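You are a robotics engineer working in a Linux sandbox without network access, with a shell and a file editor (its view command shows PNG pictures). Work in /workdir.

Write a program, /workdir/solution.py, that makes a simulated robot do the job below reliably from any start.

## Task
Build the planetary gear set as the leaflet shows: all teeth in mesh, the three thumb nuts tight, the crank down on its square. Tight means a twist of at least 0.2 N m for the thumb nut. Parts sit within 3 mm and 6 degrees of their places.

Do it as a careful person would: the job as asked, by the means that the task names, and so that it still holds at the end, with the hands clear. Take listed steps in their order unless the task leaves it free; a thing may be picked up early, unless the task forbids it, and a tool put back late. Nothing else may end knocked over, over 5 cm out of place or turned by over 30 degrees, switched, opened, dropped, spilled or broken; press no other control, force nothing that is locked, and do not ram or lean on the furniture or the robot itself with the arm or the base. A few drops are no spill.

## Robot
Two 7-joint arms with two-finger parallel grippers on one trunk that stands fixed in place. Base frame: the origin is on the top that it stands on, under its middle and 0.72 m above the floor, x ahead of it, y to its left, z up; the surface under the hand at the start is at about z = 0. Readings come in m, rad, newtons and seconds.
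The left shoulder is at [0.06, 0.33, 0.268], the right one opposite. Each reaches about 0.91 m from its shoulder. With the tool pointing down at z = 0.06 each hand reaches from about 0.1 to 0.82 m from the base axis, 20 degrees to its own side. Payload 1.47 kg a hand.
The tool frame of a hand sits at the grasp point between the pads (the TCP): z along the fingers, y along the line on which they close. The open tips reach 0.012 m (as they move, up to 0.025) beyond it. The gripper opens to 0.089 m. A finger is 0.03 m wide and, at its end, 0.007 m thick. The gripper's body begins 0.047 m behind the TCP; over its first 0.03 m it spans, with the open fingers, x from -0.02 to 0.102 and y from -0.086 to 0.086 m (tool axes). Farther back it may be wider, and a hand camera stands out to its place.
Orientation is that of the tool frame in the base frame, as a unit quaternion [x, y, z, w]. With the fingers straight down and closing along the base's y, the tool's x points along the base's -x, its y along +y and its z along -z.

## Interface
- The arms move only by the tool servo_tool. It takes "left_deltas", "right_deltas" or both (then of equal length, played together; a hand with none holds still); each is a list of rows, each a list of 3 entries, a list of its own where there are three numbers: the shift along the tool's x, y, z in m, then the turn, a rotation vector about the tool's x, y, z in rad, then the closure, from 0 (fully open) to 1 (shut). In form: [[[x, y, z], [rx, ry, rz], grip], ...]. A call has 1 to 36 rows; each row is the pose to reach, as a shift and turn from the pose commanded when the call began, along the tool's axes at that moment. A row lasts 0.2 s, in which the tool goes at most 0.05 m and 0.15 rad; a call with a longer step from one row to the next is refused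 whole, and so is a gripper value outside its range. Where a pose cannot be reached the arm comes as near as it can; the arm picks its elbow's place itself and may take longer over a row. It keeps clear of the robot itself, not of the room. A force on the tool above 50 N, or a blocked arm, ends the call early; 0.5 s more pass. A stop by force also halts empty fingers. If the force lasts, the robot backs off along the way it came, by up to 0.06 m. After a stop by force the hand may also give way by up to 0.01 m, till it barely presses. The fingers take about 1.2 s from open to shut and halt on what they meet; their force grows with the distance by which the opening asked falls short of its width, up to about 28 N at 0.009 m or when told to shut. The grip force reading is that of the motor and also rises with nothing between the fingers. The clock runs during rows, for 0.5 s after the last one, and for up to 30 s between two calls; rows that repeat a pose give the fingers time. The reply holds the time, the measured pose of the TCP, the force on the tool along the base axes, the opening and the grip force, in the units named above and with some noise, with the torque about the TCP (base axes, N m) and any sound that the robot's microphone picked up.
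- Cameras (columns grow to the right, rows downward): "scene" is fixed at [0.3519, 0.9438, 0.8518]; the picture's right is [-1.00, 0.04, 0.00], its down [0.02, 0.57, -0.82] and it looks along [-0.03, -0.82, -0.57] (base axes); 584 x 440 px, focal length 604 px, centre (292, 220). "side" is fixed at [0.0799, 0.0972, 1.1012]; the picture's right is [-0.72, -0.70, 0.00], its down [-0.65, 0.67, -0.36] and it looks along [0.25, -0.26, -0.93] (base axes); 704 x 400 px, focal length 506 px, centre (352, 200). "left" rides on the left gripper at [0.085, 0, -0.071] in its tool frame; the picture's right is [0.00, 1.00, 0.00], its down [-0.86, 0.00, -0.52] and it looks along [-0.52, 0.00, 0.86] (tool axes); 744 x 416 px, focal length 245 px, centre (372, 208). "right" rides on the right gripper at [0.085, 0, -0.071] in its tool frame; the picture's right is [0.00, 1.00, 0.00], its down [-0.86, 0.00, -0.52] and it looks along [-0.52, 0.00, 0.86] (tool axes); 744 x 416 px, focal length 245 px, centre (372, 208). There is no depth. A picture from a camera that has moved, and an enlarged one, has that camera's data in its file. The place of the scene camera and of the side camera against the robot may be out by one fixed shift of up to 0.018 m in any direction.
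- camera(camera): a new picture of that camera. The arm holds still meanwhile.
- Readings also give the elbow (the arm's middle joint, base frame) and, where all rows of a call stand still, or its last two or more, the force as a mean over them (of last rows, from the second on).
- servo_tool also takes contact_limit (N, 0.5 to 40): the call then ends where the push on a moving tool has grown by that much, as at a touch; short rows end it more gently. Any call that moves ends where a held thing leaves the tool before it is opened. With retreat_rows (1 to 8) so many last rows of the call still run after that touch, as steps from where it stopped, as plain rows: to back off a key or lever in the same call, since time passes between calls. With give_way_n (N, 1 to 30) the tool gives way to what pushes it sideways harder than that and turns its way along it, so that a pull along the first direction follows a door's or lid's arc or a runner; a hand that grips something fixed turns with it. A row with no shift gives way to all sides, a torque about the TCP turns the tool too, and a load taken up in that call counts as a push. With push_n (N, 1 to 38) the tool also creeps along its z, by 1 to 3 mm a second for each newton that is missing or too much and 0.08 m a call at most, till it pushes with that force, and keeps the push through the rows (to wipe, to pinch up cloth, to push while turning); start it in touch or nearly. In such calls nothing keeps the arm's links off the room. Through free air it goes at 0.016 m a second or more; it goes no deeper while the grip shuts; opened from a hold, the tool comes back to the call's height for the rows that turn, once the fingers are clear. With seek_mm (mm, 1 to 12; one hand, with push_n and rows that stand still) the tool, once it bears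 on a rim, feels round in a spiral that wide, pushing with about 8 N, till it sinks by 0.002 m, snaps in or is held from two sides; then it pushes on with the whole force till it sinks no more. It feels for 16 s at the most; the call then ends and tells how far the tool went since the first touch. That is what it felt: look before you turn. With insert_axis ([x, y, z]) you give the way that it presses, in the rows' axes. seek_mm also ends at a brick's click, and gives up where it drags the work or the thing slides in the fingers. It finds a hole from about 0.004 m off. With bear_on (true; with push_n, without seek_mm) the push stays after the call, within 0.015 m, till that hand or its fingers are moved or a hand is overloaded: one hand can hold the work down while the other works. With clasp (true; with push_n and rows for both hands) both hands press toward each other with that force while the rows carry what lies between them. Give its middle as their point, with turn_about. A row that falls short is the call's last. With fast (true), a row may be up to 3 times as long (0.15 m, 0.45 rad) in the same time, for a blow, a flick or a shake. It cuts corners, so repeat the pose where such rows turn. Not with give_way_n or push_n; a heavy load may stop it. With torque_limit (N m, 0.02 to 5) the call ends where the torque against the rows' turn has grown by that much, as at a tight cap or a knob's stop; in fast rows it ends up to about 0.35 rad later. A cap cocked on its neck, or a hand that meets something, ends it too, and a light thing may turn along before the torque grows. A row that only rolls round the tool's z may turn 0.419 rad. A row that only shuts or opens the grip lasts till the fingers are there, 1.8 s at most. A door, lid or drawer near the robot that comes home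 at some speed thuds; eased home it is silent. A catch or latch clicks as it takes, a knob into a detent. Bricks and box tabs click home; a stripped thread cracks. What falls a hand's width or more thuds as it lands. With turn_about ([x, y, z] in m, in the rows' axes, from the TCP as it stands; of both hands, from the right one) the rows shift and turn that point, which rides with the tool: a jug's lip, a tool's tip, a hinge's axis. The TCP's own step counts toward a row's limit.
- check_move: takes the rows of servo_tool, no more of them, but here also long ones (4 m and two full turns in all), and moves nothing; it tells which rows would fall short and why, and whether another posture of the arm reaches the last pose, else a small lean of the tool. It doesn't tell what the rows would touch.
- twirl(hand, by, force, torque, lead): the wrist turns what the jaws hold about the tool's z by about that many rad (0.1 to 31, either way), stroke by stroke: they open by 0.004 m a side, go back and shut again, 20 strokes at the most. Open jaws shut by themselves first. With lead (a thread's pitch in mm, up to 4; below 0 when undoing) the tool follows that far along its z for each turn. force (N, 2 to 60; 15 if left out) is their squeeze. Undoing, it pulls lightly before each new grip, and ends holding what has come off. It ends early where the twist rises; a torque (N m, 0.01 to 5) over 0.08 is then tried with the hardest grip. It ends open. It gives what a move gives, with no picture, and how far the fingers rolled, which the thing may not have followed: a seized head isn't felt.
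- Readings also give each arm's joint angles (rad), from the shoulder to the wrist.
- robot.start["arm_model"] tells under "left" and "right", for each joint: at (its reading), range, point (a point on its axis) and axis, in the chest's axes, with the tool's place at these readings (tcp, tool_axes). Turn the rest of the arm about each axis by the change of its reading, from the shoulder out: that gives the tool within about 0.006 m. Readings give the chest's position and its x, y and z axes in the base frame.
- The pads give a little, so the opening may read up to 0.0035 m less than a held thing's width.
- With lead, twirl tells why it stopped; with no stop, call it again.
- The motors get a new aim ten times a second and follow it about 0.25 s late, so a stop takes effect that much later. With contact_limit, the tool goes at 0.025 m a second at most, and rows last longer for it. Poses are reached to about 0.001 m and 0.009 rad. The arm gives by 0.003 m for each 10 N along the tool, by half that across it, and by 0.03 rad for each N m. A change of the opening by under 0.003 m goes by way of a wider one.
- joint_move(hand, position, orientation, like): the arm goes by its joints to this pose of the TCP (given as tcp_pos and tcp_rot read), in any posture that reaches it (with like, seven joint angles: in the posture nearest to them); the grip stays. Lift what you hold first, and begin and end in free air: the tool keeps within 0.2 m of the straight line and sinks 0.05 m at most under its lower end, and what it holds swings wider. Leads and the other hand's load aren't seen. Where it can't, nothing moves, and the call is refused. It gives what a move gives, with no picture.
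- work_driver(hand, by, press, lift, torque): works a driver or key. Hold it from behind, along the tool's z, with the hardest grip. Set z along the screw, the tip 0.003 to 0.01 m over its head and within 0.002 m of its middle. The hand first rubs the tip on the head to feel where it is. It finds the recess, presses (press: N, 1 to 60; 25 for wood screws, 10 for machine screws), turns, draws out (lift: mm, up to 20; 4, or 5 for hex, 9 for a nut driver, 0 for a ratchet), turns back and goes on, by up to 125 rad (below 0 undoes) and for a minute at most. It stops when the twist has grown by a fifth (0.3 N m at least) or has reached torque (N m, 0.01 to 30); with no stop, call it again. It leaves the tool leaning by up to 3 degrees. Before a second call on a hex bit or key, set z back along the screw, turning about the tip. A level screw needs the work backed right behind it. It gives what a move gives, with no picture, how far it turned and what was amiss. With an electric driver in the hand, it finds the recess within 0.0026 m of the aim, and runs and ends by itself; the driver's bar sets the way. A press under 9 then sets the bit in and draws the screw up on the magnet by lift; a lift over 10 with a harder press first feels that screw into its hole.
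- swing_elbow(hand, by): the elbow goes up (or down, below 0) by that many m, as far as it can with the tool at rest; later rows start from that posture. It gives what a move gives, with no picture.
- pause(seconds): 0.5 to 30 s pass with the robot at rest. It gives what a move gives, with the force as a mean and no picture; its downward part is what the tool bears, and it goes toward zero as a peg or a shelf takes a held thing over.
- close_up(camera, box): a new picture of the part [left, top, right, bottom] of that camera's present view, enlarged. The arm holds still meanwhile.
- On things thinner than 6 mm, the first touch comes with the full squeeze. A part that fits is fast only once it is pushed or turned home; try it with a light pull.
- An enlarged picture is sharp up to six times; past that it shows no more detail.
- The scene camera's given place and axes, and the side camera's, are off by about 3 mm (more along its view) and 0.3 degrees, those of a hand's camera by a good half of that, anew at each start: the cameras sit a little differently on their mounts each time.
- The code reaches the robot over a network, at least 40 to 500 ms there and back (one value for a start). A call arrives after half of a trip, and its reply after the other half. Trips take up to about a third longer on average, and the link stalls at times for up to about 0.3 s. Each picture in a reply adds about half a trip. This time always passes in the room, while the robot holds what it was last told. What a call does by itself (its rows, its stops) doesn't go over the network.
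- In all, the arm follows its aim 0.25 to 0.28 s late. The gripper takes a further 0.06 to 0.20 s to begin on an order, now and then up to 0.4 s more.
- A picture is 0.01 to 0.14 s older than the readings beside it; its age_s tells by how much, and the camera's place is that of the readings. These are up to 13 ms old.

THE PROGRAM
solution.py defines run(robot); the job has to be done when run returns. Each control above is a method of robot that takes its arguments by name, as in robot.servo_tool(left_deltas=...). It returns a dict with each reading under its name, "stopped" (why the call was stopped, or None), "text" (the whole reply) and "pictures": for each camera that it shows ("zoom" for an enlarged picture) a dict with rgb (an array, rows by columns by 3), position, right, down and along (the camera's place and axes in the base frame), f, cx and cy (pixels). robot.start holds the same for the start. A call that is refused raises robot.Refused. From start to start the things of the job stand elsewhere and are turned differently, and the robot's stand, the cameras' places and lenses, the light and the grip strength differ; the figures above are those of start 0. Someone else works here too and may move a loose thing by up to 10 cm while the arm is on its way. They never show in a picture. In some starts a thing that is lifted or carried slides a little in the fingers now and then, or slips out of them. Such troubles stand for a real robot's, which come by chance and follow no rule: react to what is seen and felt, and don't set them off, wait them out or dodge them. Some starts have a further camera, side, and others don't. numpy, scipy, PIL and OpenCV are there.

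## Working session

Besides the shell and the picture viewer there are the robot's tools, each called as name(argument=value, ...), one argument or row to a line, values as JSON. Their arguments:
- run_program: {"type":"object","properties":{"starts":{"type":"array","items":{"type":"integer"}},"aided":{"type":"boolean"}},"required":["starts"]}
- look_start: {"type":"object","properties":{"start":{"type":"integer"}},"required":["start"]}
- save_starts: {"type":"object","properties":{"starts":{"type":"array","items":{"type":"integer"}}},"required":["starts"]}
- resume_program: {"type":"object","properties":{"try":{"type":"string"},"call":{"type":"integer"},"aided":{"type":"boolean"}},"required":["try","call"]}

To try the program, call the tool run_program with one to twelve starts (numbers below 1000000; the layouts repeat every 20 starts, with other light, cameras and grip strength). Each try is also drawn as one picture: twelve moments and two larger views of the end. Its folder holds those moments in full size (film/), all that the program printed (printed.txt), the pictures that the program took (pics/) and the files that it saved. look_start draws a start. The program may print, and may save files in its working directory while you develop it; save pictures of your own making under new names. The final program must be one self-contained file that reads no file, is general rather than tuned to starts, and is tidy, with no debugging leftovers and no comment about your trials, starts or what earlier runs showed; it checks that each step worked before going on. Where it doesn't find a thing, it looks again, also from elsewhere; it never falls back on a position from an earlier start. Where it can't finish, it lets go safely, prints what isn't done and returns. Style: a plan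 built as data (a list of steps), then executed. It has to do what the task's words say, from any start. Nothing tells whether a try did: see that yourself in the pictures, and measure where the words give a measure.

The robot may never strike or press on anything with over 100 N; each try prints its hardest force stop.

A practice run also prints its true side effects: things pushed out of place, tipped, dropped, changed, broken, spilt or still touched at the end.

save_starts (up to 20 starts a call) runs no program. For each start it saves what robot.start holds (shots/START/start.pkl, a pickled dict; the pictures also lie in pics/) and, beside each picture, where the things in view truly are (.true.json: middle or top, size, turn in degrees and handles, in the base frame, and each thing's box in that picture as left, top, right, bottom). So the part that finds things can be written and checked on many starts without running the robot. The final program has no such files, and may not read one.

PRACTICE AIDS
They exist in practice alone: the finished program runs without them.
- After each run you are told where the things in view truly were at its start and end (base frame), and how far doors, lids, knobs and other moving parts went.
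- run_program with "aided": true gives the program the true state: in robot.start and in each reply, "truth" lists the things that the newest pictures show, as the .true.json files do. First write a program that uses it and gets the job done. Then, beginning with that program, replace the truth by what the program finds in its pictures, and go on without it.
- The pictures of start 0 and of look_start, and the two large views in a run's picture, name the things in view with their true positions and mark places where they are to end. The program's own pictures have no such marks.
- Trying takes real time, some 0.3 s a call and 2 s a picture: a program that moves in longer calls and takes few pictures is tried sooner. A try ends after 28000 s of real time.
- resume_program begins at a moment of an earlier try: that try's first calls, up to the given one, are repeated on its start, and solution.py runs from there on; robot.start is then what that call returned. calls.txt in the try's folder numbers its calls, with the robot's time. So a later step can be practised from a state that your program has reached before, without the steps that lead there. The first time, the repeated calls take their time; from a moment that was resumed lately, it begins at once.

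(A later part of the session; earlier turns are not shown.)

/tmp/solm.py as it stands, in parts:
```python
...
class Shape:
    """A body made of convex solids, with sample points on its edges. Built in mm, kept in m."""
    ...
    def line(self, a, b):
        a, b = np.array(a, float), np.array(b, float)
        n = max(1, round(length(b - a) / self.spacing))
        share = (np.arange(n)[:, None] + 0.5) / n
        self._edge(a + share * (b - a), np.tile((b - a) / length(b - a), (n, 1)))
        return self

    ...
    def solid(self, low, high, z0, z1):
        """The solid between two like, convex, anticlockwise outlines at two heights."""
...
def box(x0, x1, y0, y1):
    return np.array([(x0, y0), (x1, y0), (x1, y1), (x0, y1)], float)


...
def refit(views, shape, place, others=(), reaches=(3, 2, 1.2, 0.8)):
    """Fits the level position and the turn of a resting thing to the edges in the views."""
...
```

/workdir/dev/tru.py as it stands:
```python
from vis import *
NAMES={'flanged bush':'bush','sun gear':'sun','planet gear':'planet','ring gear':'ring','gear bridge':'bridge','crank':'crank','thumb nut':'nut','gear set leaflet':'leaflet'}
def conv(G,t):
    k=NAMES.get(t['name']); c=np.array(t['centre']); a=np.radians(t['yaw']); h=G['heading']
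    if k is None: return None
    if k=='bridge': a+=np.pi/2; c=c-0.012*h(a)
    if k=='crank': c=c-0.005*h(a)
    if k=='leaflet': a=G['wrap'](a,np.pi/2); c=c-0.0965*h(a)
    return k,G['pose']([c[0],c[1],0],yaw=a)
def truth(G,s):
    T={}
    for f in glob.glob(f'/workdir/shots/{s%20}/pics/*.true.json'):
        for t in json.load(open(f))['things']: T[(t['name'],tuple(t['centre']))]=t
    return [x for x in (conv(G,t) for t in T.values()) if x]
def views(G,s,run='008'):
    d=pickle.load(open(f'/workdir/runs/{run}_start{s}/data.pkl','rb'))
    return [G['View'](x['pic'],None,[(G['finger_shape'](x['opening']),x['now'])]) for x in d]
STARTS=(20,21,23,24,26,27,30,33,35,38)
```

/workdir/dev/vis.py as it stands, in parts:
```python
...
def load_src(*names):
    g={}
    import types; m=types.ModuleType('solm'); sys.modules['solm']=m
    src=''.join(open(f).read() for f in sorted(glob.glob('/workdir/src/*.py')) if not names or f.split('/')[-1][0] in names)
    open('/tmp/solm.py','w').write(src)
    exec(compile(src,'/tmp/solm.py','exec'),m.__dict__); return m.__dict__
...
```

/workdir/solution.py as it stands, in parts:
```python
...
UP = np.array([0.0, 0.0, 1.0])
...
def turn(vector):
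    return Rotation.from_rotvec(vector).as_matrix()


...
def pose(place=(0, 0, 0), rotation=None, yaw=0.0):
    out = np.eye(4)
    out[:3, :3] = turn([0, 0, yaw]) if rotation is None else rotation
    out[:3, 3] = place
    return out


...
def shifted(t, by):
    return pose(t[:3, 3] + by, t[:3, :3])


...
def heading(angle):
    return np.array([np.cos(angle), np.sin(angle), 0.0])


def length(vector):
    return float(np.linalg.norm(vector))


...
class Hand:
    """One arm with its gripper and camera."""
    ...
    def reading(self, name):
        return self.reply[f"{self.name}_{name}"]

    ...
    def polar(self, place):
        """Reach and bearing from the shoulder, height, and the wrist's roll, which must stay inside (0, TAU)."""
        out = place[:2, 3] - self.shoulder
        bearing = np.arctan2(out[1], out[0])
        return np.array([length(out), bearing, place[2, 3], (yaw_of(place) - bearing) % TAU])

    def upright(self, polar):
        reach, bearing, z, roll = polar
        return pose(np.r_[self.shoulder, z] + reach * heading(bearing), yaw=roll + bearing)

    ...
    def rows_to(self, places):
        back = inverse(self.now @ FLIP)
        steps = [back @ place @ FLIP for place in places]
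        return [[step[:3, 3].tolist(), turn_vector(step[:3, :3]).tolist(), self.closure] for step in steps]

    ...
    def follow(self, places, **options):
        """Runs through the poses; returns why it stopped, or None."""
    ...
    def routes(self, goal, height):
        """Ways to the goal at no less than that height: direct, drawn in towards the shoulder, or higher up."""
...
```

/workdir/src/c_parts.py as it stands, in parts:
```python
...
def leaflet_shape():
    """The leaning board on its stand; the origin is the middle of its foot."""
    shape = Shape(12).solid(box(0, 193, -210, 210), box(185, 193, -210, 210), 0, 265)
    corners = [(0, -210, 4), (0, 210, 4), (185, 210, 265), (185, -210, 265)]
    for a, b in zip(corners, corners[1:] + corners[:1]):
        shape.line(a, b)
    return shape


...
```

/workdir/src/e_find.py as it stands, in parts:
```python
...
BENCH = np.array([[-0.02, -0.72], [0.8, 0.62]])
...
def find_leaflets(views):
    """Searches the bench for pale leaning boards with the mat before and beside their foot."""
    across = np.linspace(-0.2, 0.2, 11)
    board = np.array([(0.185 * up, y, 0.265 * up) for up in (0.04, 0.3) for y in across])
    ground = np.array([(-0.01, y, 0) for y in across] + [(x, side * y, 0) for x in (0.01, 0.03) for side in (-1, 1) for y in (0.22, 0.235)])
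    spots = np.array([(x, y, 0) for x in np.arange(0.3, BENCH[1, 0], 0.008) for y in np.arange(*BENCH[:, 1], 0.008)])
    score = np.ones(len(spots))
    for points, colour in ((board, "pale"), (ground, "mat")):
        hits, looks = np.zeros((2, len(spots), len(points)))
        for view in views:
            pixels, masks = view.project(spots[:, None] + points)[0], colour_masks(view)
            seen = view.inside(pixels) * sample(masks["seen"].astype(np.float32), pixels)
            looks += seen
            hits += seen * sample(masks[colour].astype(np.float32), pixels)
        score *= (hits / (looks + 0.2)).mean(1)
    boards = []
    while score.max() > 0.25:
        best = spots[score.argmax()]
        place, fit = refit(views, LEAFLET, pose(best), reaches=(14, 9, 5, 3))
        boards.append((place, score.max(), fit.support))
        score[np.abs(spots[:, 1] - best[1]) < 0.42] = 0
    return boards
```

View /workdir/pics/col.png

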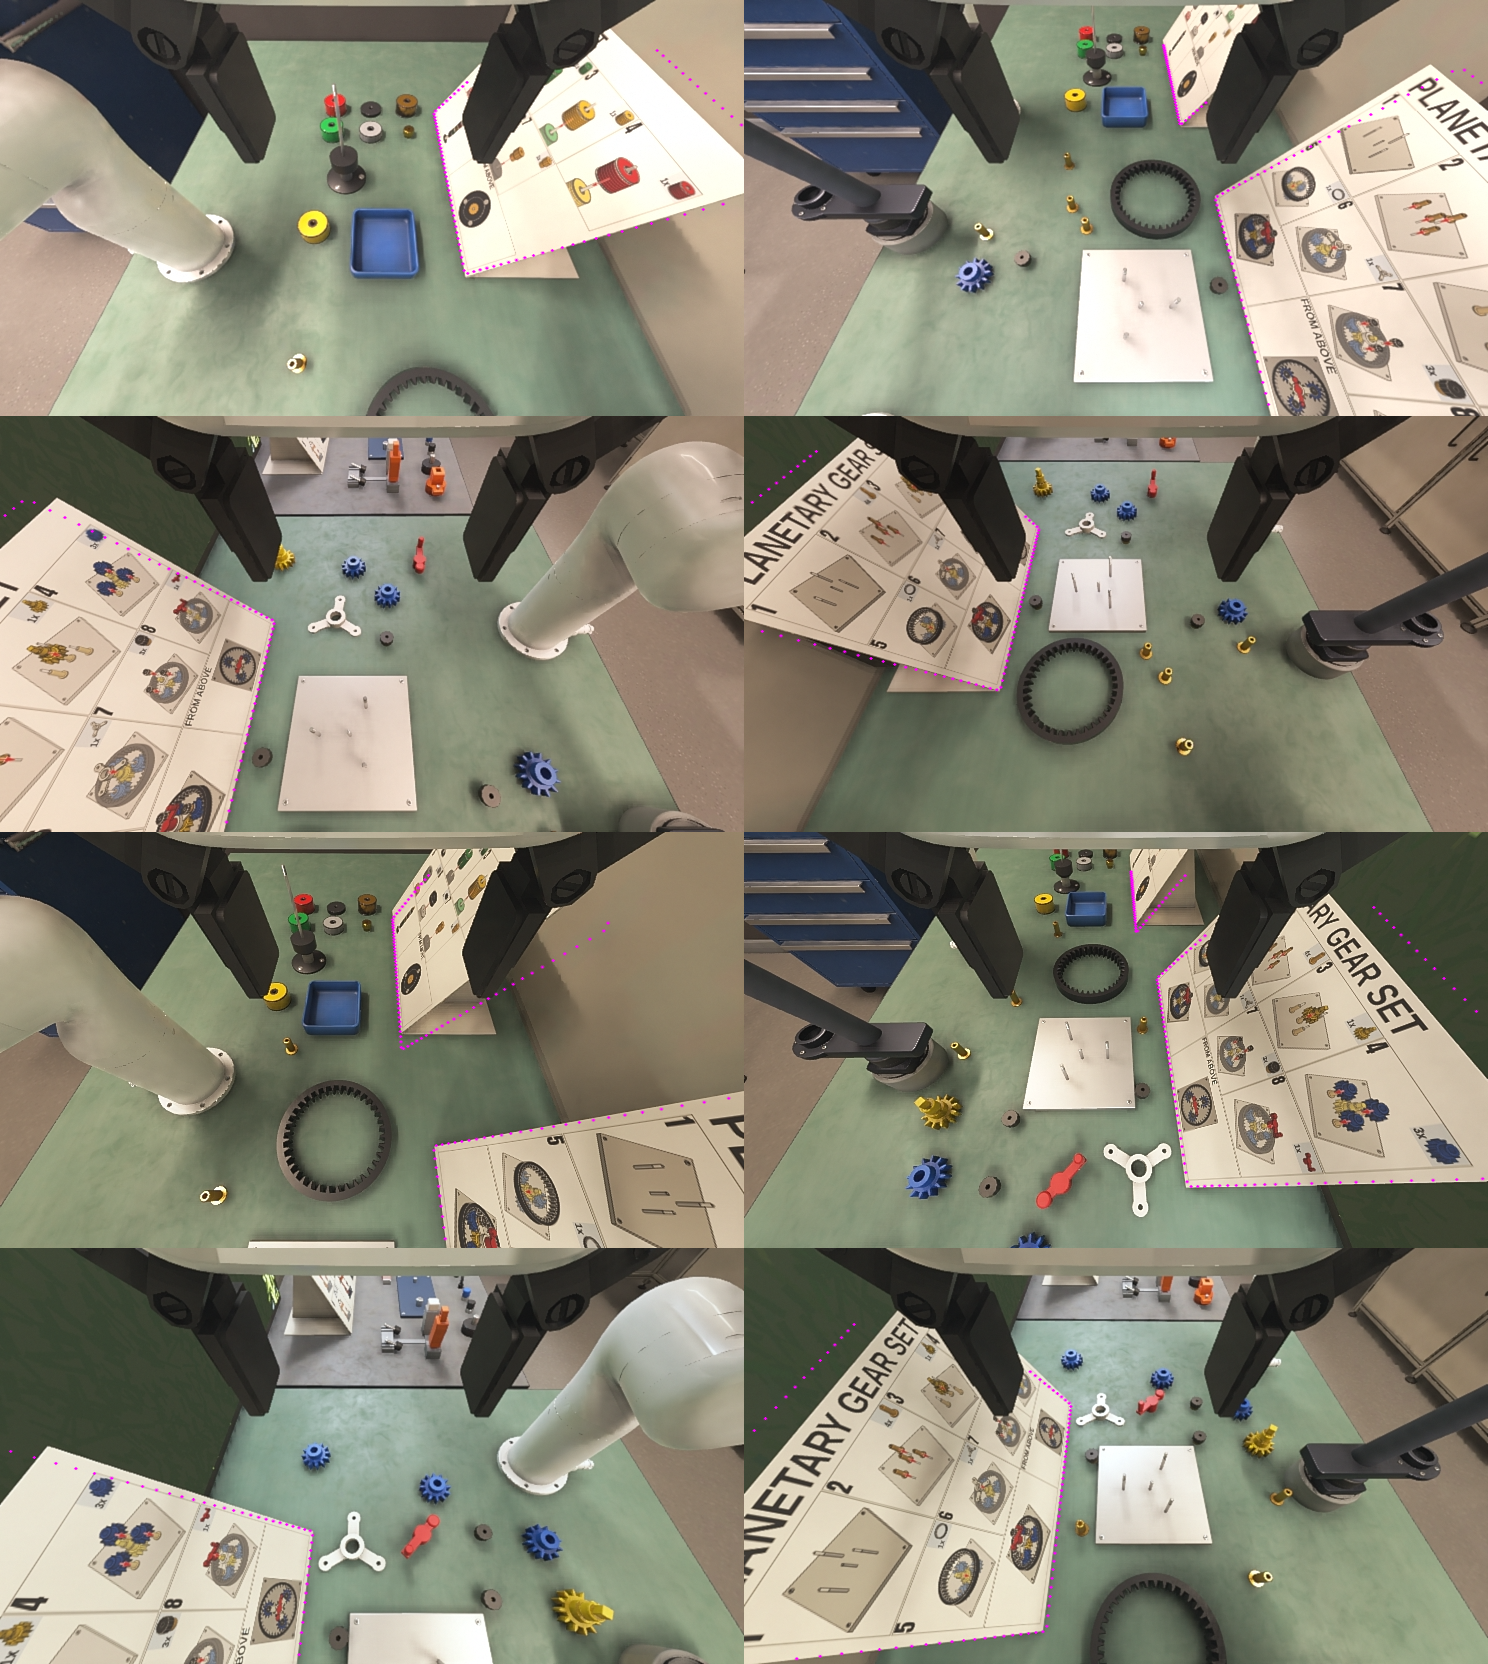

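```bash
cd /workdir/dev; cat > c5.py <<'EOF'
from tru import *
G=load_src('a','b','c','d','e','f'); globals().update({k:v for k,v in G.items() if not k.startswith('__')})
def shp(xt,zt,z0,w=210):
    shape = Shape(12).solid(box(0, 193, -w, w), box(xt, 193, -w, w), z0, zt)
    corners = [(0, -w, z0), (0, w, z0), (xt, w, zt), (xt, -w, zt)]
    for a, b in zip(corners, corners[1:] + corners[:1]): shape.line(a, b)
    return shape
D=[(views(G,s),[P for k,P in truth(G,s) if k=='leaflet'][0]) for s in (20,30,23)]
for xt in (144,148,152,156):
  for zt in (260,265):
    for z0 in (0,4):
        r=[refit(V,shp(xt,zt,z0),P,reaches=(9,5,3)) for V,P in D]
        print(xt,zt,z0,np.array([f.support for _,f in r]),np.array([f.values[0]*1000 for _,f in r]))
EOF
python3 c5.py
```

```text
144 260 0 [0.711 0.635 0.578] [ 3.535 -0.419  2.998]
144 260 4 [0.776 0.691 0.598] [1.633 0.166 1.459]
144 265 0 [0.695 0.619 0.522] [3.543 1.052 3.133]
144 265 4 [0.757 0.648 0.522] [1.743 0.403 1.38 ]
148 260 0 [0.65  0.598 0.574] [ 3.52  -0.6    2.941]
148 260 4 [0.741 0.653 0.614] [ 1.586 -1.294  1.313]
148 265 0 [0.671 0.713 0.551] [3.575 0.51  3.013]
148 265 4 [0.718 0.758 0.551] [1.664 0.315 1.402]
152 260 0 [0.633 0.462 0.481] [ 3.563 -0.512  2.871]
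152 260 4 [0.7   0.599 0.594] [ 1.627 -0.876  0.985]
152 265 0 [0.681 0.63  0.549] [ 3.52  -0.59   3.071]
152 265 4 [0.806 0.7   0.562] [ 1.582 -1.221  1.218]
156 260 0 [0.632 0.518 0.457] [3.56  0.75  2.894]
156 260 4 [0.691 0.596 0.513] [1.652 0.134 1.017]
156 265 0 [0.633 0.459 0.532] [ 3.54  -0.509  2.965]
156 265 4 [0.729 0.583 0.62 ] [ 1.589 -1.51   0.978]
```

```bash
cd /workdir; python3 - <<'EOF'
p='/workdir/src/c_parts.py'; s=open(p).read()
s=s.replace("box(185, 193, -210, 210), 0, 265)","box(149, 193, -210, 210), 4, 265)").replace("[(0, -210, 4), (0, 210, 4), (185, 210, 265), (185, -210, 265)]","[(0, -210, 5), (0, 210, 5), (149, 210, 265), (149, -210, 265)]")
open(p,'w').write(s)
p='/workdir/src/e_find.py'; s=open(p).read()
s=s.replace("0.185 * up","0.149 * up").replace("np.arange(*BENCH[:, 1], 0.008)","np.arange(-0.6, 0.85, 0.008)")
open(p,'w').write(s)
EOF
cd dev; cat > c6.py <<'EOF'
from tru import *
G=load_src('a','b','c')
for s in range(20):
    for k,P in truth(G,s):
        if k=='leaflet': continue
        x,y=P[:2,3]; dl,dr,d0=np.hypot(x-.06,y-.33),np.hypot(x-.06,y+.33),np.hypot(x,y)
        if min(dl,dr)<.19 or d0<.13 or (min(dl,dr)<.25 and max(dl,dr)>.68) or min(dl,dr)>.6: print(s,k,P[:2,3],np.array([dl,dr,d0]))
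st=pickle.load(open('../shots/0/start.pkl','rb')); print(st['arm_model']['left'])
EOF
python3 c6.py; cat ../runs/006_start8/printed.txt | tail -30 | cut -c1-400; grep -h -i "check_move" ../runs/00[456]*/calls.txt | head -3 | cut -c1-300
```

```text
1 bush [0.11  0.002] [0.332 0.336 0.11 ]
1 planet [ 0.136 -0.182] [0.518 0.166 0.227]
1 planet [ 0.18  -0.396] [0.736 0.137 0.435]
2 bush [0.156 0.22 ] [0.146 0.558 0.27 ]
2 planet [ 0.265 -0.375] [0.734 0.21  0.459]
2 bridge [ 0.176 -0.256] [0.598 0.137 0.311]
3 crank [ 0.137 -0.229] [0.564 0.127 0.267]
4 bush [ 0.172 -0.236] [0.577 0.146 0.292]
4 sun [ 0.237 -0.319] [0.673 0.177 0.397]
4 nut [ 0.144 -0.187] [0.524 0.166 0.236]
5 bush [0.22  0.234] [0.187 0.586 0.321]
6 nut [ 0.143 -0.264] [0.6   0.106 0.3  ]
7 planet [ 0.229 -0.273] [0.626 0.178 0.356]
7 planet [ 0.134 -0.217] [0.552 0.135 0.255]
7 crank [ 0.694 -0.439] [0.996 0.643 0.821]
7 nut [ 0.299 -0.313] [0.686 0.24  0.433]
8 bush [0.181 0.263] [0.138 0.605 0.319]
8 bush [0.237 0.287] [0.182 0.642 0.372]
8 bush [0.307 0.351] [0.248 0.724 0.466]
8 nut [0.14  0.191] [0.16  0.527 0.237]
9 bush [0.169 0.351] [0.111 0.69  0.39 ]
9 bush [0.202 0.205] [0.189 0.554 0.288]
9 planet [ 0.655 -0.244] [0.827 0.601 0.699]
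10 bush [0.215 0.394] [0.168 0.74  0.449]
10 bush [0.076 0.026] [0.304 0.356 0.08 ]
10 sun [ 0.079 -0.088] [0.418 0.243 0.118]
10 planet [ 0.094 -0.183] [0.514 0.151 0.206]
10 nut [ 0.188 -0.196] [0.541 0.185 0.272]
11 bush [0.099 0.037] [0.296 0.369 0.106]
11 bush [0.138 0.199] [0.152 0.535 0.242]
11 planet [ 0.208 -0.229] [0.578 0.179 0.309]
12 planet [ 0.235 -0.323] [0.676 0.175 0.399]
12 planet [ 0.247 -0.422] [0.775 0.208 0.489]
13 planet [ 0.264 -0.359] [0.719 0.206 0.446]
13 nut [0.119 0.23 ] [0.116 0.563 0.259]
13 nut [0.057 0.069] [0.261 0.399 0.089]
14 bush [0.118 0.194] [0.148 0.527 0.227]
14 planet [ 0.08  -0.179] [0.509 0.152 0.196]
14 nut [0.187 0.314] [0.128 0.656 0.365]
15 bush [0.162 0.248] [0.131 0.587 0.296]
15 sun [ 0.253 -0.373] [0.729 0.198 0.451]
15 planet [ 0.194 -0.251] [0.596 0.156 0.317]
15 nut [ 0.11  -0.056] [0.389 0.279 0.123]
16 sun [ 0.226 -0.243] [0.597 0.187 0.332]
16 planet [ 0.252 -0.405] [0.76  0.206 0.477]
17 bush [0.12  0.024] [0.312 0.359 0.122]
17 bush [0.121 0.227] [0.12  0.56  0.257]
17 sun [ 0.195 -0.263] [0.608 0.151 0.327]
17 planet [ 0.239 -0.464] [0.814 0.224 0.522]
17 planet [ 0.257 -0.355] [0.713 0.199 0.438]
18 planet [ 0.232 -0.386] [0.736 0.181 0.45 ]
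18 nut [ 0.083 -0.249] [0.579 0.084 0.262]
{'at': [0.53669, 0.1391, 0.15952, 1.62036, -0.02234, 1.38387, -2.44276], 'range': [[-3.05433, 3.05433], [-2.02458, 2.05949], [-3.05433, 3.05433], [-0.05236, 3.15905], [-3.05433, 3.05433], [-1.65806, 3.10669], [-3.05433, 3.05433]], 'point': [[0.06, 0.33, 0.0], [0.06, 0.33, 0.0], [0.0949, 0.3092, 0.2902], [0.1348, 0.2758, 0.283], [0.4046, 0.0514, 0.2955], [0.4046, 0.0514, 0.2955], [0.4628, 0.0025, 0.1985]], 'axis': [[0.0, 0.0, -1.0], [0.5113, 0.8594, 0.0], [-0.1192, 0.0709, -0.9903], [0.6399, 0.7681, -0.022], [-0.7523, 0.6321, 0.1858], [0.6433, 0.7656, 0.0], [-0.0001, 0.0001, 1.0]], 'slides': [False, False, False, False, False, False, False], 'tcp': [0.4628, 0.0025, 0.0487], 'tool_axes': [[-1.0, -0.0001, -0.0001], [-0.0001, 1.0, -0.0001], [0.0001, -0.0001, -1.0]]}
Traceback (most recent call last):
  File "solution.py", line 507, in run
    park(R)
    ~~~~^^^
  File "solution.py", line 505, in <lambda>
    park=lambda H:travel(H,H.upright([0.33,H.side*1.3,0.35,np.pi/2 if H.side>0 else 1.5*np.pi]))
                  ~~~~~~^^^^^^^^^^^^^^^^^^^^^^^^^^^^^^^^^^^^^^^^^^^^^^^^^^^^^^^^^^^^^^^^^^^^^^^^
  File "solution.py", line 492, in travel
    st=H.follow(next(H.routes(goal,h)))
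  File "solution.py", line 421, in follow
    stopped = self.servo(self.rows_to(some), **options)
  File "solution.py", line 407, in servo
    self.reply = self.robot.servo_tool(**{f"{self.name}_deltas": rows}, **options)
                 ~~~~~~~~~~~~~~~~~~~~~^^^^^^^^^^^^^^^^^^^^^^^^^^^^^^^^^^^^^^^^^^^^
Refused: row 1 steps farther than a row can; nothing moved
```

```bash
cd /workdir; cat > dev/e6.py <<'EOF'
np.set_printoptions(precision=2, suppress=True, linewidth=160)
def run(robot):
    L,R=Hand(robot,'left'),Hand(robot,'right')
    log=open('log.txt','w')
    def travel(H,goal,h=0.15):
        st=H.follow(next(H.routes(goal,h)))
        print(H.name,goal[:3,3],st,H.reading('joint angles'),H.reading('elbow'),H.reply['clock'],file=log,flush=True)
    def park(H): travel(H,H.upright([0.47,H.side*1.3,0.38,np.pi-H.side*1.0]),0.35)
    P=[(0.083,-0.249),(0.143,-0.264),(0.18,-0.396),(0.247,-0.422),(0.076,0.026),(0.079,-0.088),(0.057,0.069),(0.119,0.23),(0.169,0.351),(0.215,0.394)]
    texts=set()
    for H,O in((L,R),(R,L)):
        park(O); travel(H,H.upright([.42,-H.side*.6,.3,np.pi]),.35)
        for p in P:
            d=length(p-H.shoulder)
            if d<.13: continue
            b=np.arctan2(*(p-H.shoulder)[::-1])
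            for lean in (0,-15,-30,15,30):
                if (lean<0 and d<.55 and d>.25) or (lean<0 and d<.25) or (lean>0 and d>.55): continue
                line=''
                for roll in np.radians([45,90,135,180,225,270,315]):
                    g=pose([*p,.035],turn(heading(b+np.pi/2)*np.radians(lean))@turn(UP*(roll+b)))
                    r=next(H.routes(g,.16)); r=r[::max(1,len(r)//8)]+[shifted(g,UP*.06),g]
                    t=robot.check_move(**{H.name+'_deltas':H.rows_to(r)})['text']
                    c='.' if 'every row is in reach' in t else 'o' if 'other arm' in t else 'b' if 'body' in t else 'x'
                    if c!='.' and len(texts)<14 and t[:60] not in texts: texts.add(t[:60]); print('     ',len(r),t[:420],file=log)
                    line+=c
                print(H.name,p,round(d,3),lean,line,file=log,flush=True)
EOF
cat src/[abdf]*.py dev/e6.py > solution.py
```

```text
(no output)
```

run_program(
  starts=[8],
)

```text
start 8: the program ran to its end; ended at 79 s after 340 calls; force stops 0; side effects: none; picture: runs/009_start8/film.png
truly, at the start (base frame, m): flanged bush middle [0.181, 0.263, 0.018], turned 148.0 degrees; flanged bush middle [0.301, 0.241, 0.018], turned 67.0 degrees; flanged bush middle [0.237, 0.287, 0.018], turned -9.0 degrees; flanged bush middle [0.307, 0.351, 0.018], turned 13.0 degrees; sun gear middle [0.215, 0.089, 0.033], turned 55.0 degrees; planet gear middle [0.362, -0.235, 0.016], turned -113.0 degrees; planet gear middle [0.384, -0.142, 0.016], turned -83.0 degrees; planet gear middle [0.285, -0.13, 0.016], turned -74.0 degrees; ring gear middle [0.458, 0.266, 0.012], turned -86.0 degrees; gear bridge middle [0.509, -0.216, 0.008], turned -82.0 degrees; crank middle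 [0.422, -0.39, 0.025], turned -158.0 degrees; thumb nut middle [0.204, -0.065, 0.011], turned -150.0 degrees; thumb nut middle [0.14, 0.191, 0.011], turned 167.0 degrees; thumb nut middle [0.257, -0.022, 0.011], turned 94.0 degrees; gear set leaflet middle [0.665, 0.01, 0.133], turned -90.0 degrees; scrap tray middle [0.391, 0.485, 0.018], turned -90.0 degrees
truly, at the end (base frame, m): flanged bush middle [0.181, 0.263, 0.018], turned 148.0 degrees; flanged bush middle [0.301, 0.241, 0.018], turned 67.0 degrees; flanged bush middle [0.237, 0.287, 0.018], turned -9.0 degrees; flanged bush middle [0.307, 0.351, 0.018], turned 13.0 degrees; sun gear middle [0.215, 0.089, 0.033], turned 55.0 degrees; planet gear middle [0.362, -0.235, 0.016], turned -113.0 degrees; planet gear middle [0.384, -0.142, 0.016], turned -83.0 degrees; planet gear middle [0.285, -0.13, 0.016], turned -74.0 degrees; ring gear middle [0.458, 0.266, 0.012], turned -86.0 degrees; gear bridge middle [0.509, -0.216, 0.008], turned -82.0 degrees; crank middle [0.422, -0.39, 0.025], turned -158.0 degrees; thumb nut middle [0.204, -0.065, 0.011], turned -150.0 degrees; thumb nut middle [0.14, 0.191, 0.011], turned 167.0 degrees; thumb nut middle [0.257, -0.022, 0.011], turned 94.0 degrees; gear set leaflet middle [0.665, 0.01, 0.133], turned -90.0 degrees
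```

```bash
cd /workdir; cut -c1-460 runs/009_start8/log.txt
```

```text
right [ 0.19 -0.78  0.38] None [-0.414, -0.016, -0.88, 1.62, -0.009, 1.532, -0.993] [0.0713, -0.3763, 0.5593] 6.2
left [0.41 0.09 0.3 ] None [0.665, -0.202, -0.059, 2.049, -0.009, 1.293, 0.01] [0.0546, 0.3371, 0.5647] 11.1
      12 left hand would fall short: row 7, 8, 9, 10, 11, 12 (row 7: the arm would meet the other arm; short by 0.038 m and 0.244 rad; no clear posture reaches the last pose from here)
      13 left hand would fall short: row 8, 9, 10, 11, 12, 13 (row 8: the arm would meet the other arm; short by 0.049 m and 0.244 rad; no clear posture reaches the last pose from here)
      10 left hand would fall short: row 6, 7, 8, 9, 10 (row 6: the arm would meet the other arm; short by 0.036 m and 0.105 rad; no clear posture reaches the last pose from here)
      17 left hand would fall short: row 9, 10, 11, 12, 13, 14, 15, 16, 17 (row 9: the arm would meet the other arm; short by 0.019 m and 0.035 rad; no clear posture reaches the last pose from here)
      17 left hand would fall short: row 10, 11, 12, 13, 14, 15, 16, 17 (row 10: the arm would meet the other arm; short by 0.033 m and 0.035 rad; no clear posture reaches the last pose from here)
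left (0.083, -0.249) 0.579 0 ooooooo
left (0.083, -0.249) 0.579 -15 ooooooo
      12 left hand would fall short: row 8, 9, 10, 11, 12 (row 8: the arm would meet the other arm; short by 0.045 m and 0.279 rad; no clear posture reaches the last pose from here)
      14 left hand would fall short: row 8, 9, 10, 11, 12, 13, 14 (row 8: the arm would meet the other arm; short by 0.04 m and 0.192 rad; no clear posture reaches the last pose from here)
      11 left hand would fall short: row 6, 7, 8, 9, 10, 11 (row 6: the arm would meet the other arm; short by 0.021 m and 0.07 rad; no clear posture reaches the last pose from here)
      17 left hand would fall short: row 11, 12, 13, 14, 15, 16, 17 (row 11: the arm would meet the other arm; short by 0.04 m and 0.052 rad; no clear posture reaches the last pose from here)
left (0.083, -0.249) 0.579 -30 ooooooo
      11 left hand would fall short: row 7, 8, 9, 10, 11 (row 7: the arm would meet the other arm; short by 0.012 m and 0.07 rad; no clear posture reaches the last pose from here)
      10 left hand would fall short: row 7, 8, 9, 10 (row 7: the arm would meet the other arm; short by 0.059 m and 0.175 rad; no clear posture reaches the last pose from here)
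      16 left hand would fall short: row 10, 11, 12, 13, 14, 15, 16 (row 10: the arm would meet the other arm; short by 0.014 m and 0.0 rad; no clear posture reaches the last pose from here)
left (0.143, -0.264) 0.6 0 ooooooo
left (0.143, -0.264) 0.6 -15 ooooooo
      12 left hand would fall short: row 9, 10, 11, 12 (row 9: the arm would meet the other arm; short by 0.064 m and 5.864 rad; no clear posture reaches the last pose from here)
left (0.143, -0.264) 0.6 -30 ooooooo
      11 left hand would fall short: row 8, 9, 10, 11 (row 8: the arm would meet the other arm; short by 0.027 m and 0.122 rad; no clear posture reaches the last pose from here)
left (0.18, -0.396) 0.736 0 oxxxxxx
left (0.18, -0.396) 0.736 -15 ooooooo
left (0.18, -0.396) 0.736 -30 ooooooo
left (0.247, -0.422) 0.775 0 xxxxxxx
left (0.247, -0.422) 0.775 -15 .......
left (0.247, -0.422) 0.775 -30 b......
left (0.076, 0.026) 0.304 0 bb.bb..
left (0.076, 0.026) 0.304 15 bb.bb..
left (0.076, 0.026) 0.304 30 bbbbb..
left (0.079, -0.088) 0.418 0 b......
left (0.079, -0.088) 0.418 15 b......
left (0.079, -0.088) 0.418 30 ooooooo
left (0.057, 0.069) 0.261 0 bbb.bb.
left (0.057, 0.069) 0.261 15 bbbbbb.
left (0.057, 0.069) 0.261 30 bbbbbbb
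left (0.215, 0.394) 0.168 0 xxxxxxx
left (0.215, 0.394) 0.168 15 .......
left (0.215, 0.394) 0.168 30 .......
left [0.19 0.78 0.38] None [-0.169, -0.023, -1.115, 1.609, -0.016, 1.543, -0.984] [0.0689, 0.3816, 0.5606] 45.4
right [ 0.41 -0.09  0.3 ] None [0.487, -0.194, 0.106, 2.035, 0.023, 1.302, -0.016] [0.0542, -0.3246, 0.5673] 50.4
right (0.18, -0.396) 0.137 0 bbxxxbx
right (0.18, -0.396) 0.137 15 bb...b.
right (0.18, -0.396) 0.137 30 .......
right (0.247, -0.422) 0.208 0 .......
right (0.247, -0.422) 0.208 15 .......
right (0.247, -0.422) 0.208 30 .......
right (0.076, 0.026) 0.356 0 b..bbbb
right (0.076, 0.026) 0.356 15 b..bb.b
right (0.076, 0.026) 0.356 30 oooooob
right (0.079, -0.088) 0.243 0 ....b.b
right (0.079, -0.088) 0.243 15 ..b.b.b
right (0.079, -0.088) 0.243 30 ..b.b.b
right (0.057, 0.069) 0.399 0 bb.bbbb
right (0.057, 0.069) 0.399 15 bb.bbbb
right (0.057, 0.069) 0.399 30 ooooooo
right (0.119, 0.23) 0.563 0 ooooooo
right (0.119, 0.23) 0.563 -15 ooooooo
right (0.119, 0.23) 0.563 -30 ooooooo
right (0.169, 0.351) 0.69 0 ooooooo
right (0.169, 0.351) 0.69 -15 ooooooo
right (0.169, 0.351) 0.69 -30 ooooooo
right (0.215, 0.394) 0.74 0 xxxxxxx
right (0.215, 0.394) 0.74 -15 b...bbo
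right (0.215, 0.394) 0.74 -30 b..bboo
```

```bash
cd /workdir; cat > dev/e6.py <<'EOF'
np.set_printoptions(precision=2, suppress=True, linewidth=160)
def run(robot):
    L,R=Hand(robot,'left'),Hand(robot,'right')
    log=open('log.txt','w')
    def travel(H,goal,h=0.15):
        st=H.follow(next(H.routes(goal,h)))
        print(H.name,goal[:3,3],st,H.reading('joint angles'),H.reading('elbow'),H.reply['clock'],file=log,flush=True)
    def park(H): travel(H,H.upright([0.47,H.side*1.3,0.38,np.pi-H.side*1.0]),0.35)
    P=[(0.083,-0.249),(0.143,-0.264),(0.137,-0.229),(0.134,-0.217),(0.08,-0.179),(0.169,-0.351)]
    texts=set()
    for H,O in((R,L),(L,R)):
        park(O); travel(H,H.upright([.42,-H.side*.6,.3,np.pi]),.35)
        for p in P:
            d=length(p-H.shoulder)
            b=np.arctan2(*(p-H.shoulder)[::-1])
            print(H.name,p,round(d,3),'bearing',round(np.degrees(b)),file=log)
            for lean in (0,-20,20,35,50,65):
                line=''
                for roll in np.radians(np.arange(16)*22.5+11.25):
                    g=pose([*p,.033],turn(UP*(roll+b))@turn([0,np.radians(lean),0]))
                    pre=g@pose([0,0,.1]); up=H.upright(H.polar(pre))
                    if H.polar(pre)[0]<.2:
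                        q=H.polar(g); q[0]=.28; q[2]=.16; up=H.upright(q)
                    else: up[2,3]=.16
                    r=next(H.routes(up,.16)); r=r[::max(1,len(r)//8)]+[pre,g@pose([0,0,.05]),g]
                    t=robot.check_move(**{H.name+'_deltas':H.rows_to(r)})['text']
                    c='.' if 'every row is in reach' in t else 'o' if 'other arm' in t else 'b' if 'body' in t else 'x'
                    if c!='.' and 'no clear posture' not in t:
                        c=c.upper()
                        if len(texts)<5: texts.add(t); print('     ',len(r),t[:420],file=log)
                    line+=c
                print('   %4d'%lean,line,file=log,flush=True)
EOF
cat src/[abdf]*.py dev/e6.py > solution.py
```

```text
(no output)
```

run_program(
  starts=[8],
)

```text
start 8: the program ran to its end; ended at 217 s after 1156 calls; force stops 0; side effects: none; picture: runs/010_start8/film.png
truly, at the start (base frame, m): flanged bush middle [0.181, 0.263, 0.018], turned 148.0 degrees; flanged bush middle [0.301, 0.241, 0.018], turned 67.0 degrees; flanged bush middle [0.237, 0.287, 0.018], turned -9.0 degrees; flanged bush middle [0.307, 0.351, 0.018], turned 13.0 degrees; sun gear middle [0.215, 0.089, 0.033], turned 55.0 degrees; planet gear middle [0.362, -0.235, 0.016], turned -113.0 degrees; planet gear middle [0.384, -0.142, 0.016], turned -83.0 degrees; planet gear middle [0.285, -0.13, 0.016], turned -74.0 degrees; ring gear middle [0.458, 0.266, 0.012], turned -86.0 degrees; gear bridge middle [0.509, -0.216, 0.008], turned -82.0 degrees; crank middle [0.422, -0.39, 0.025], turned -158.0 degrees; thumb nut middle [0.204, -0.065, 0.011], turned -150.0 degrees; thumb nut middle [0.14, 0.191, 0.011], turned 167.0 degrees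; thumb nut middle [0.257, -0.022, 0.011], turned 94.0 degrees; gear set leaflet middle [0.665, 0.01, 0.133], turned -90.0 degrees; scrap tray middle [0.391, 0.485, 0.018], turned -90.0 degrees
truly, at the end (base frame, m): flanged bush middle [0.181, 0.263, 0.018], turned 148.0 degrees; flanged bush middle [0.301, 0.241, 0.018], turned 67.0 degrees; flanged bush middle [0.237, 0.287, 0.018], turned -9.0 degrees; flanged bush middle [0.307, 0.351, 0.018], turned 13.0 degrees; sun gear middle [0.215, 0.089, 0.033], turned 55.0 degrees; planet gear middle [0.362, -0.235, 0.016], turned -113.0 degrees; planet gear middle [0.384, -0.142, 0.016], turned -83.0 degrees; planet gear middle [0.285, -0.13, 0.016], turned -74.0 degrees; ring gear middle [0.458, 0.266, 0.012], turned -86.0 degrees; gear bridge middle [0.509, -0.216, 0.008], turned -82.0 degrees; crank middle [0.422, -0.39, 0.025], turned -158.0 degrees; thumb nut middle [0.204, -0.065, 0.011], turned -150.0 degrees; thumb nut middle [0.14, 0.191, 0.011], turned 167.0 degrees; thumb nut middle [0.257, -0.022, 0.011], turned 94.0 degrees; gear set leaflet middle [0.665, 0.01, 0.133], turned -90.0 degrees; lower arm middle [0.311, -0.659, 0.067], turned -90.0 degrees
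```

```bash
cd /workdir; cut -c1-460 runs/010_start8/log.txt
```

```text
left [0.19 0.78 0.38] None [0.197, -0.105, -1.422, 1.618, -0.101, 1.543, -0.922] [0.0446, 0.3854, 0.5581] 5.9
right [ 0.41 -0.09  0.3 ] None [0.389, -0.202, 0.188, 2.047, 0.042, 1.297, -0.038] [0.0506, -0.3228, 0.564] 11.0
right (0.083, -0.249) 0.084 bearing 74
      0 bbbbbbbbbbbbbbbb
    -20 bbbbbbbbbbbbbbbb
     20 bbbbbbxxxbbbbbbb
     35 bbbbbbxxbxbbbbbb
     50 bbbbbbxxxxbbbbbb
     65 bbbbbbxxxbbbbbbb
right (0.143, -0.264) 0.106 bearing 39
      0 bbbbbbbbbbbbbbbb
    -20 bxbbbbb...bbbbbb
     20 bbbbbbxxxxbbbbbb
     35 bbbbbbxxxbbbbbbb
     50 .bbbbbxxxxbbbbb.
     65 ..bbbbxxxxbbbbb.
right (0.137, -0.229) 0.127 bearing 53
      17 right hand would fall short: row 15, 16, 17 (row 15: the arm would meet the robot's body; short by 0.006 m and 0.0 rad; another posture of the arm reaches the last pose)
      9 right hand would fall short: row 8, 9 (row 8: joint 2, 4 at its end (1 is at the shoulder); short by 0.031 m and 0.0 rad; another posture of the arm reaches the last pose)
      9 right hand would fall short: row 7, 8, 9 (row 7: the arm would meet the robot's body; short by 0.01 m and 0.0 rad; another posture of the arm reaches the last pose)
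      9 right hand would fall short: row 7, 8, 9 (row 7: the arm would meet the robot's body; short by 0.01 m and 0.0 rad; another posture of the arm reaches the last pose)
      10 right hand would fall short: row 9, 10 (row 9: joint 2, 4 at its end (1 is at the shoulder); short by 0.031 m and 0.0 rad; another posture of the arm reaches the last pose)
      13 right hand would fall short: row 11, 12, 13 (row 11: the arm would meet the robot's body; short by 0.006 m and 0.0 rad; another posture of the arm reaches the last pose)
      0 bbBbbxXBBXBbbbbb
    -20 bbbbbb.....bbbxx
     20 bb.bbbxxbbbbbb.b
     35 ...bbbxxbxbbbb..
     50 ...bbbxxxbbbbb..
     65 ...bbbxxxxbxbb..
right (0.134, -0.217) 0.135 bearing 57
      0 bbXbbxXXXXXbbxbb
    -20 bbbbb......bbbxx
     20 b..bbbxxbbbbb..b
     35 ....bbxxxxbbb...
     50 ...Bbbxxxbbbb...
     65 ..bbbbxxxxbbB...
right (0.08, -0.179) 0.152 bearing 83
      0 bXXBBXXXXXXBXXBb
    -20 bbBb........bbbb
     20 ....bbxxxxBx..BB
     35 .BB.bbxxxxbb....
     50 .bB.bbxbbxbb....
     65 BbB.bbxxxxbb....
right (0.169, -0.351) 0.111 bearing -11
      0 bbbbbbbbbbbbbbbb
    -20 bxbbbbb..bbbbbxb
     20 bbbbbbxxxxbbbbbb
     35 bbbbbbxxxxbbbbbb
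     50 .bbbbbxxxxbbbbb.
     65 .bbbbbxxxxbbbbb.
right [ 0.19 -0.78  0.38] None [-0.489, -0.028, -0.799, 1.623, -0.014, 1.532, -0.986] [0.0706, -0.3774, 0.5611] 114.2
left [0.41 0.09 0.3 ] None [0.84, -0.208, -0.218, 2.049, -0.052, 1.299, 0.045] [0.0605, 0.3435, 0.5682] 119.2
left (0.083, -0.249) 0.579 bearing -88
      0 oooooooooooooooo
    -20 oooooooooooooooo
     20 oooooooooooooooo
     35 oooooooooooooooo
     50 oooooooOoooooooo
     65 oooooooOoooooooo
left (0.143, -0.264) 0.6 bearing -82
      0 oooooooooooooooo
    -20 ooooooooooooOOOo
     20 oooooooooooooooo
     35 oooooooooooooooo
     50 oooooOOooooooooo
     65 oooooOOooooooooo
left (0.137, -0.229) 0.564 bearing -82
      0 oooooooooooooooo
    -20 OoooooooooooOOOO
     20 ooooOoooOooooooo
     35 ooooOOOOOooooooo
     50 ooooOOOOOooooooo
     65 boooOOOOoooooooo
left (0.134, -0.217) 0.552 bearing -82
      0 oooooooooooooooo
    -20 OOoooooooooOOOOO
     20 oooOOooOOOoooooo
     35 oooOOOOOOOoooooo
     50 oooOOOOOOOoooooo
     65 oooOOOOOOooooooo
left (0.08, -0.179) 0.509 bearing -88
      0 oooooooooooooooo
    -20 OOOOooooooooO.OO
     20 ooooOOOOOOOOoooo
     35 ooooOOOOOOOOoooo
     50 oooOOOOOoooOoooo
     65 oooO...BbbBOoooo
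left (0.169, -0.351) 0.69 bearing -81
      0 oooooooooooooooo
    -20 oooooooooooOoooo
     20 xooooooooooooooo
     35 xxxxobooooooooox
     50 xxxxbbooooooooxx
     65 xxxxbbooooooooxx
```

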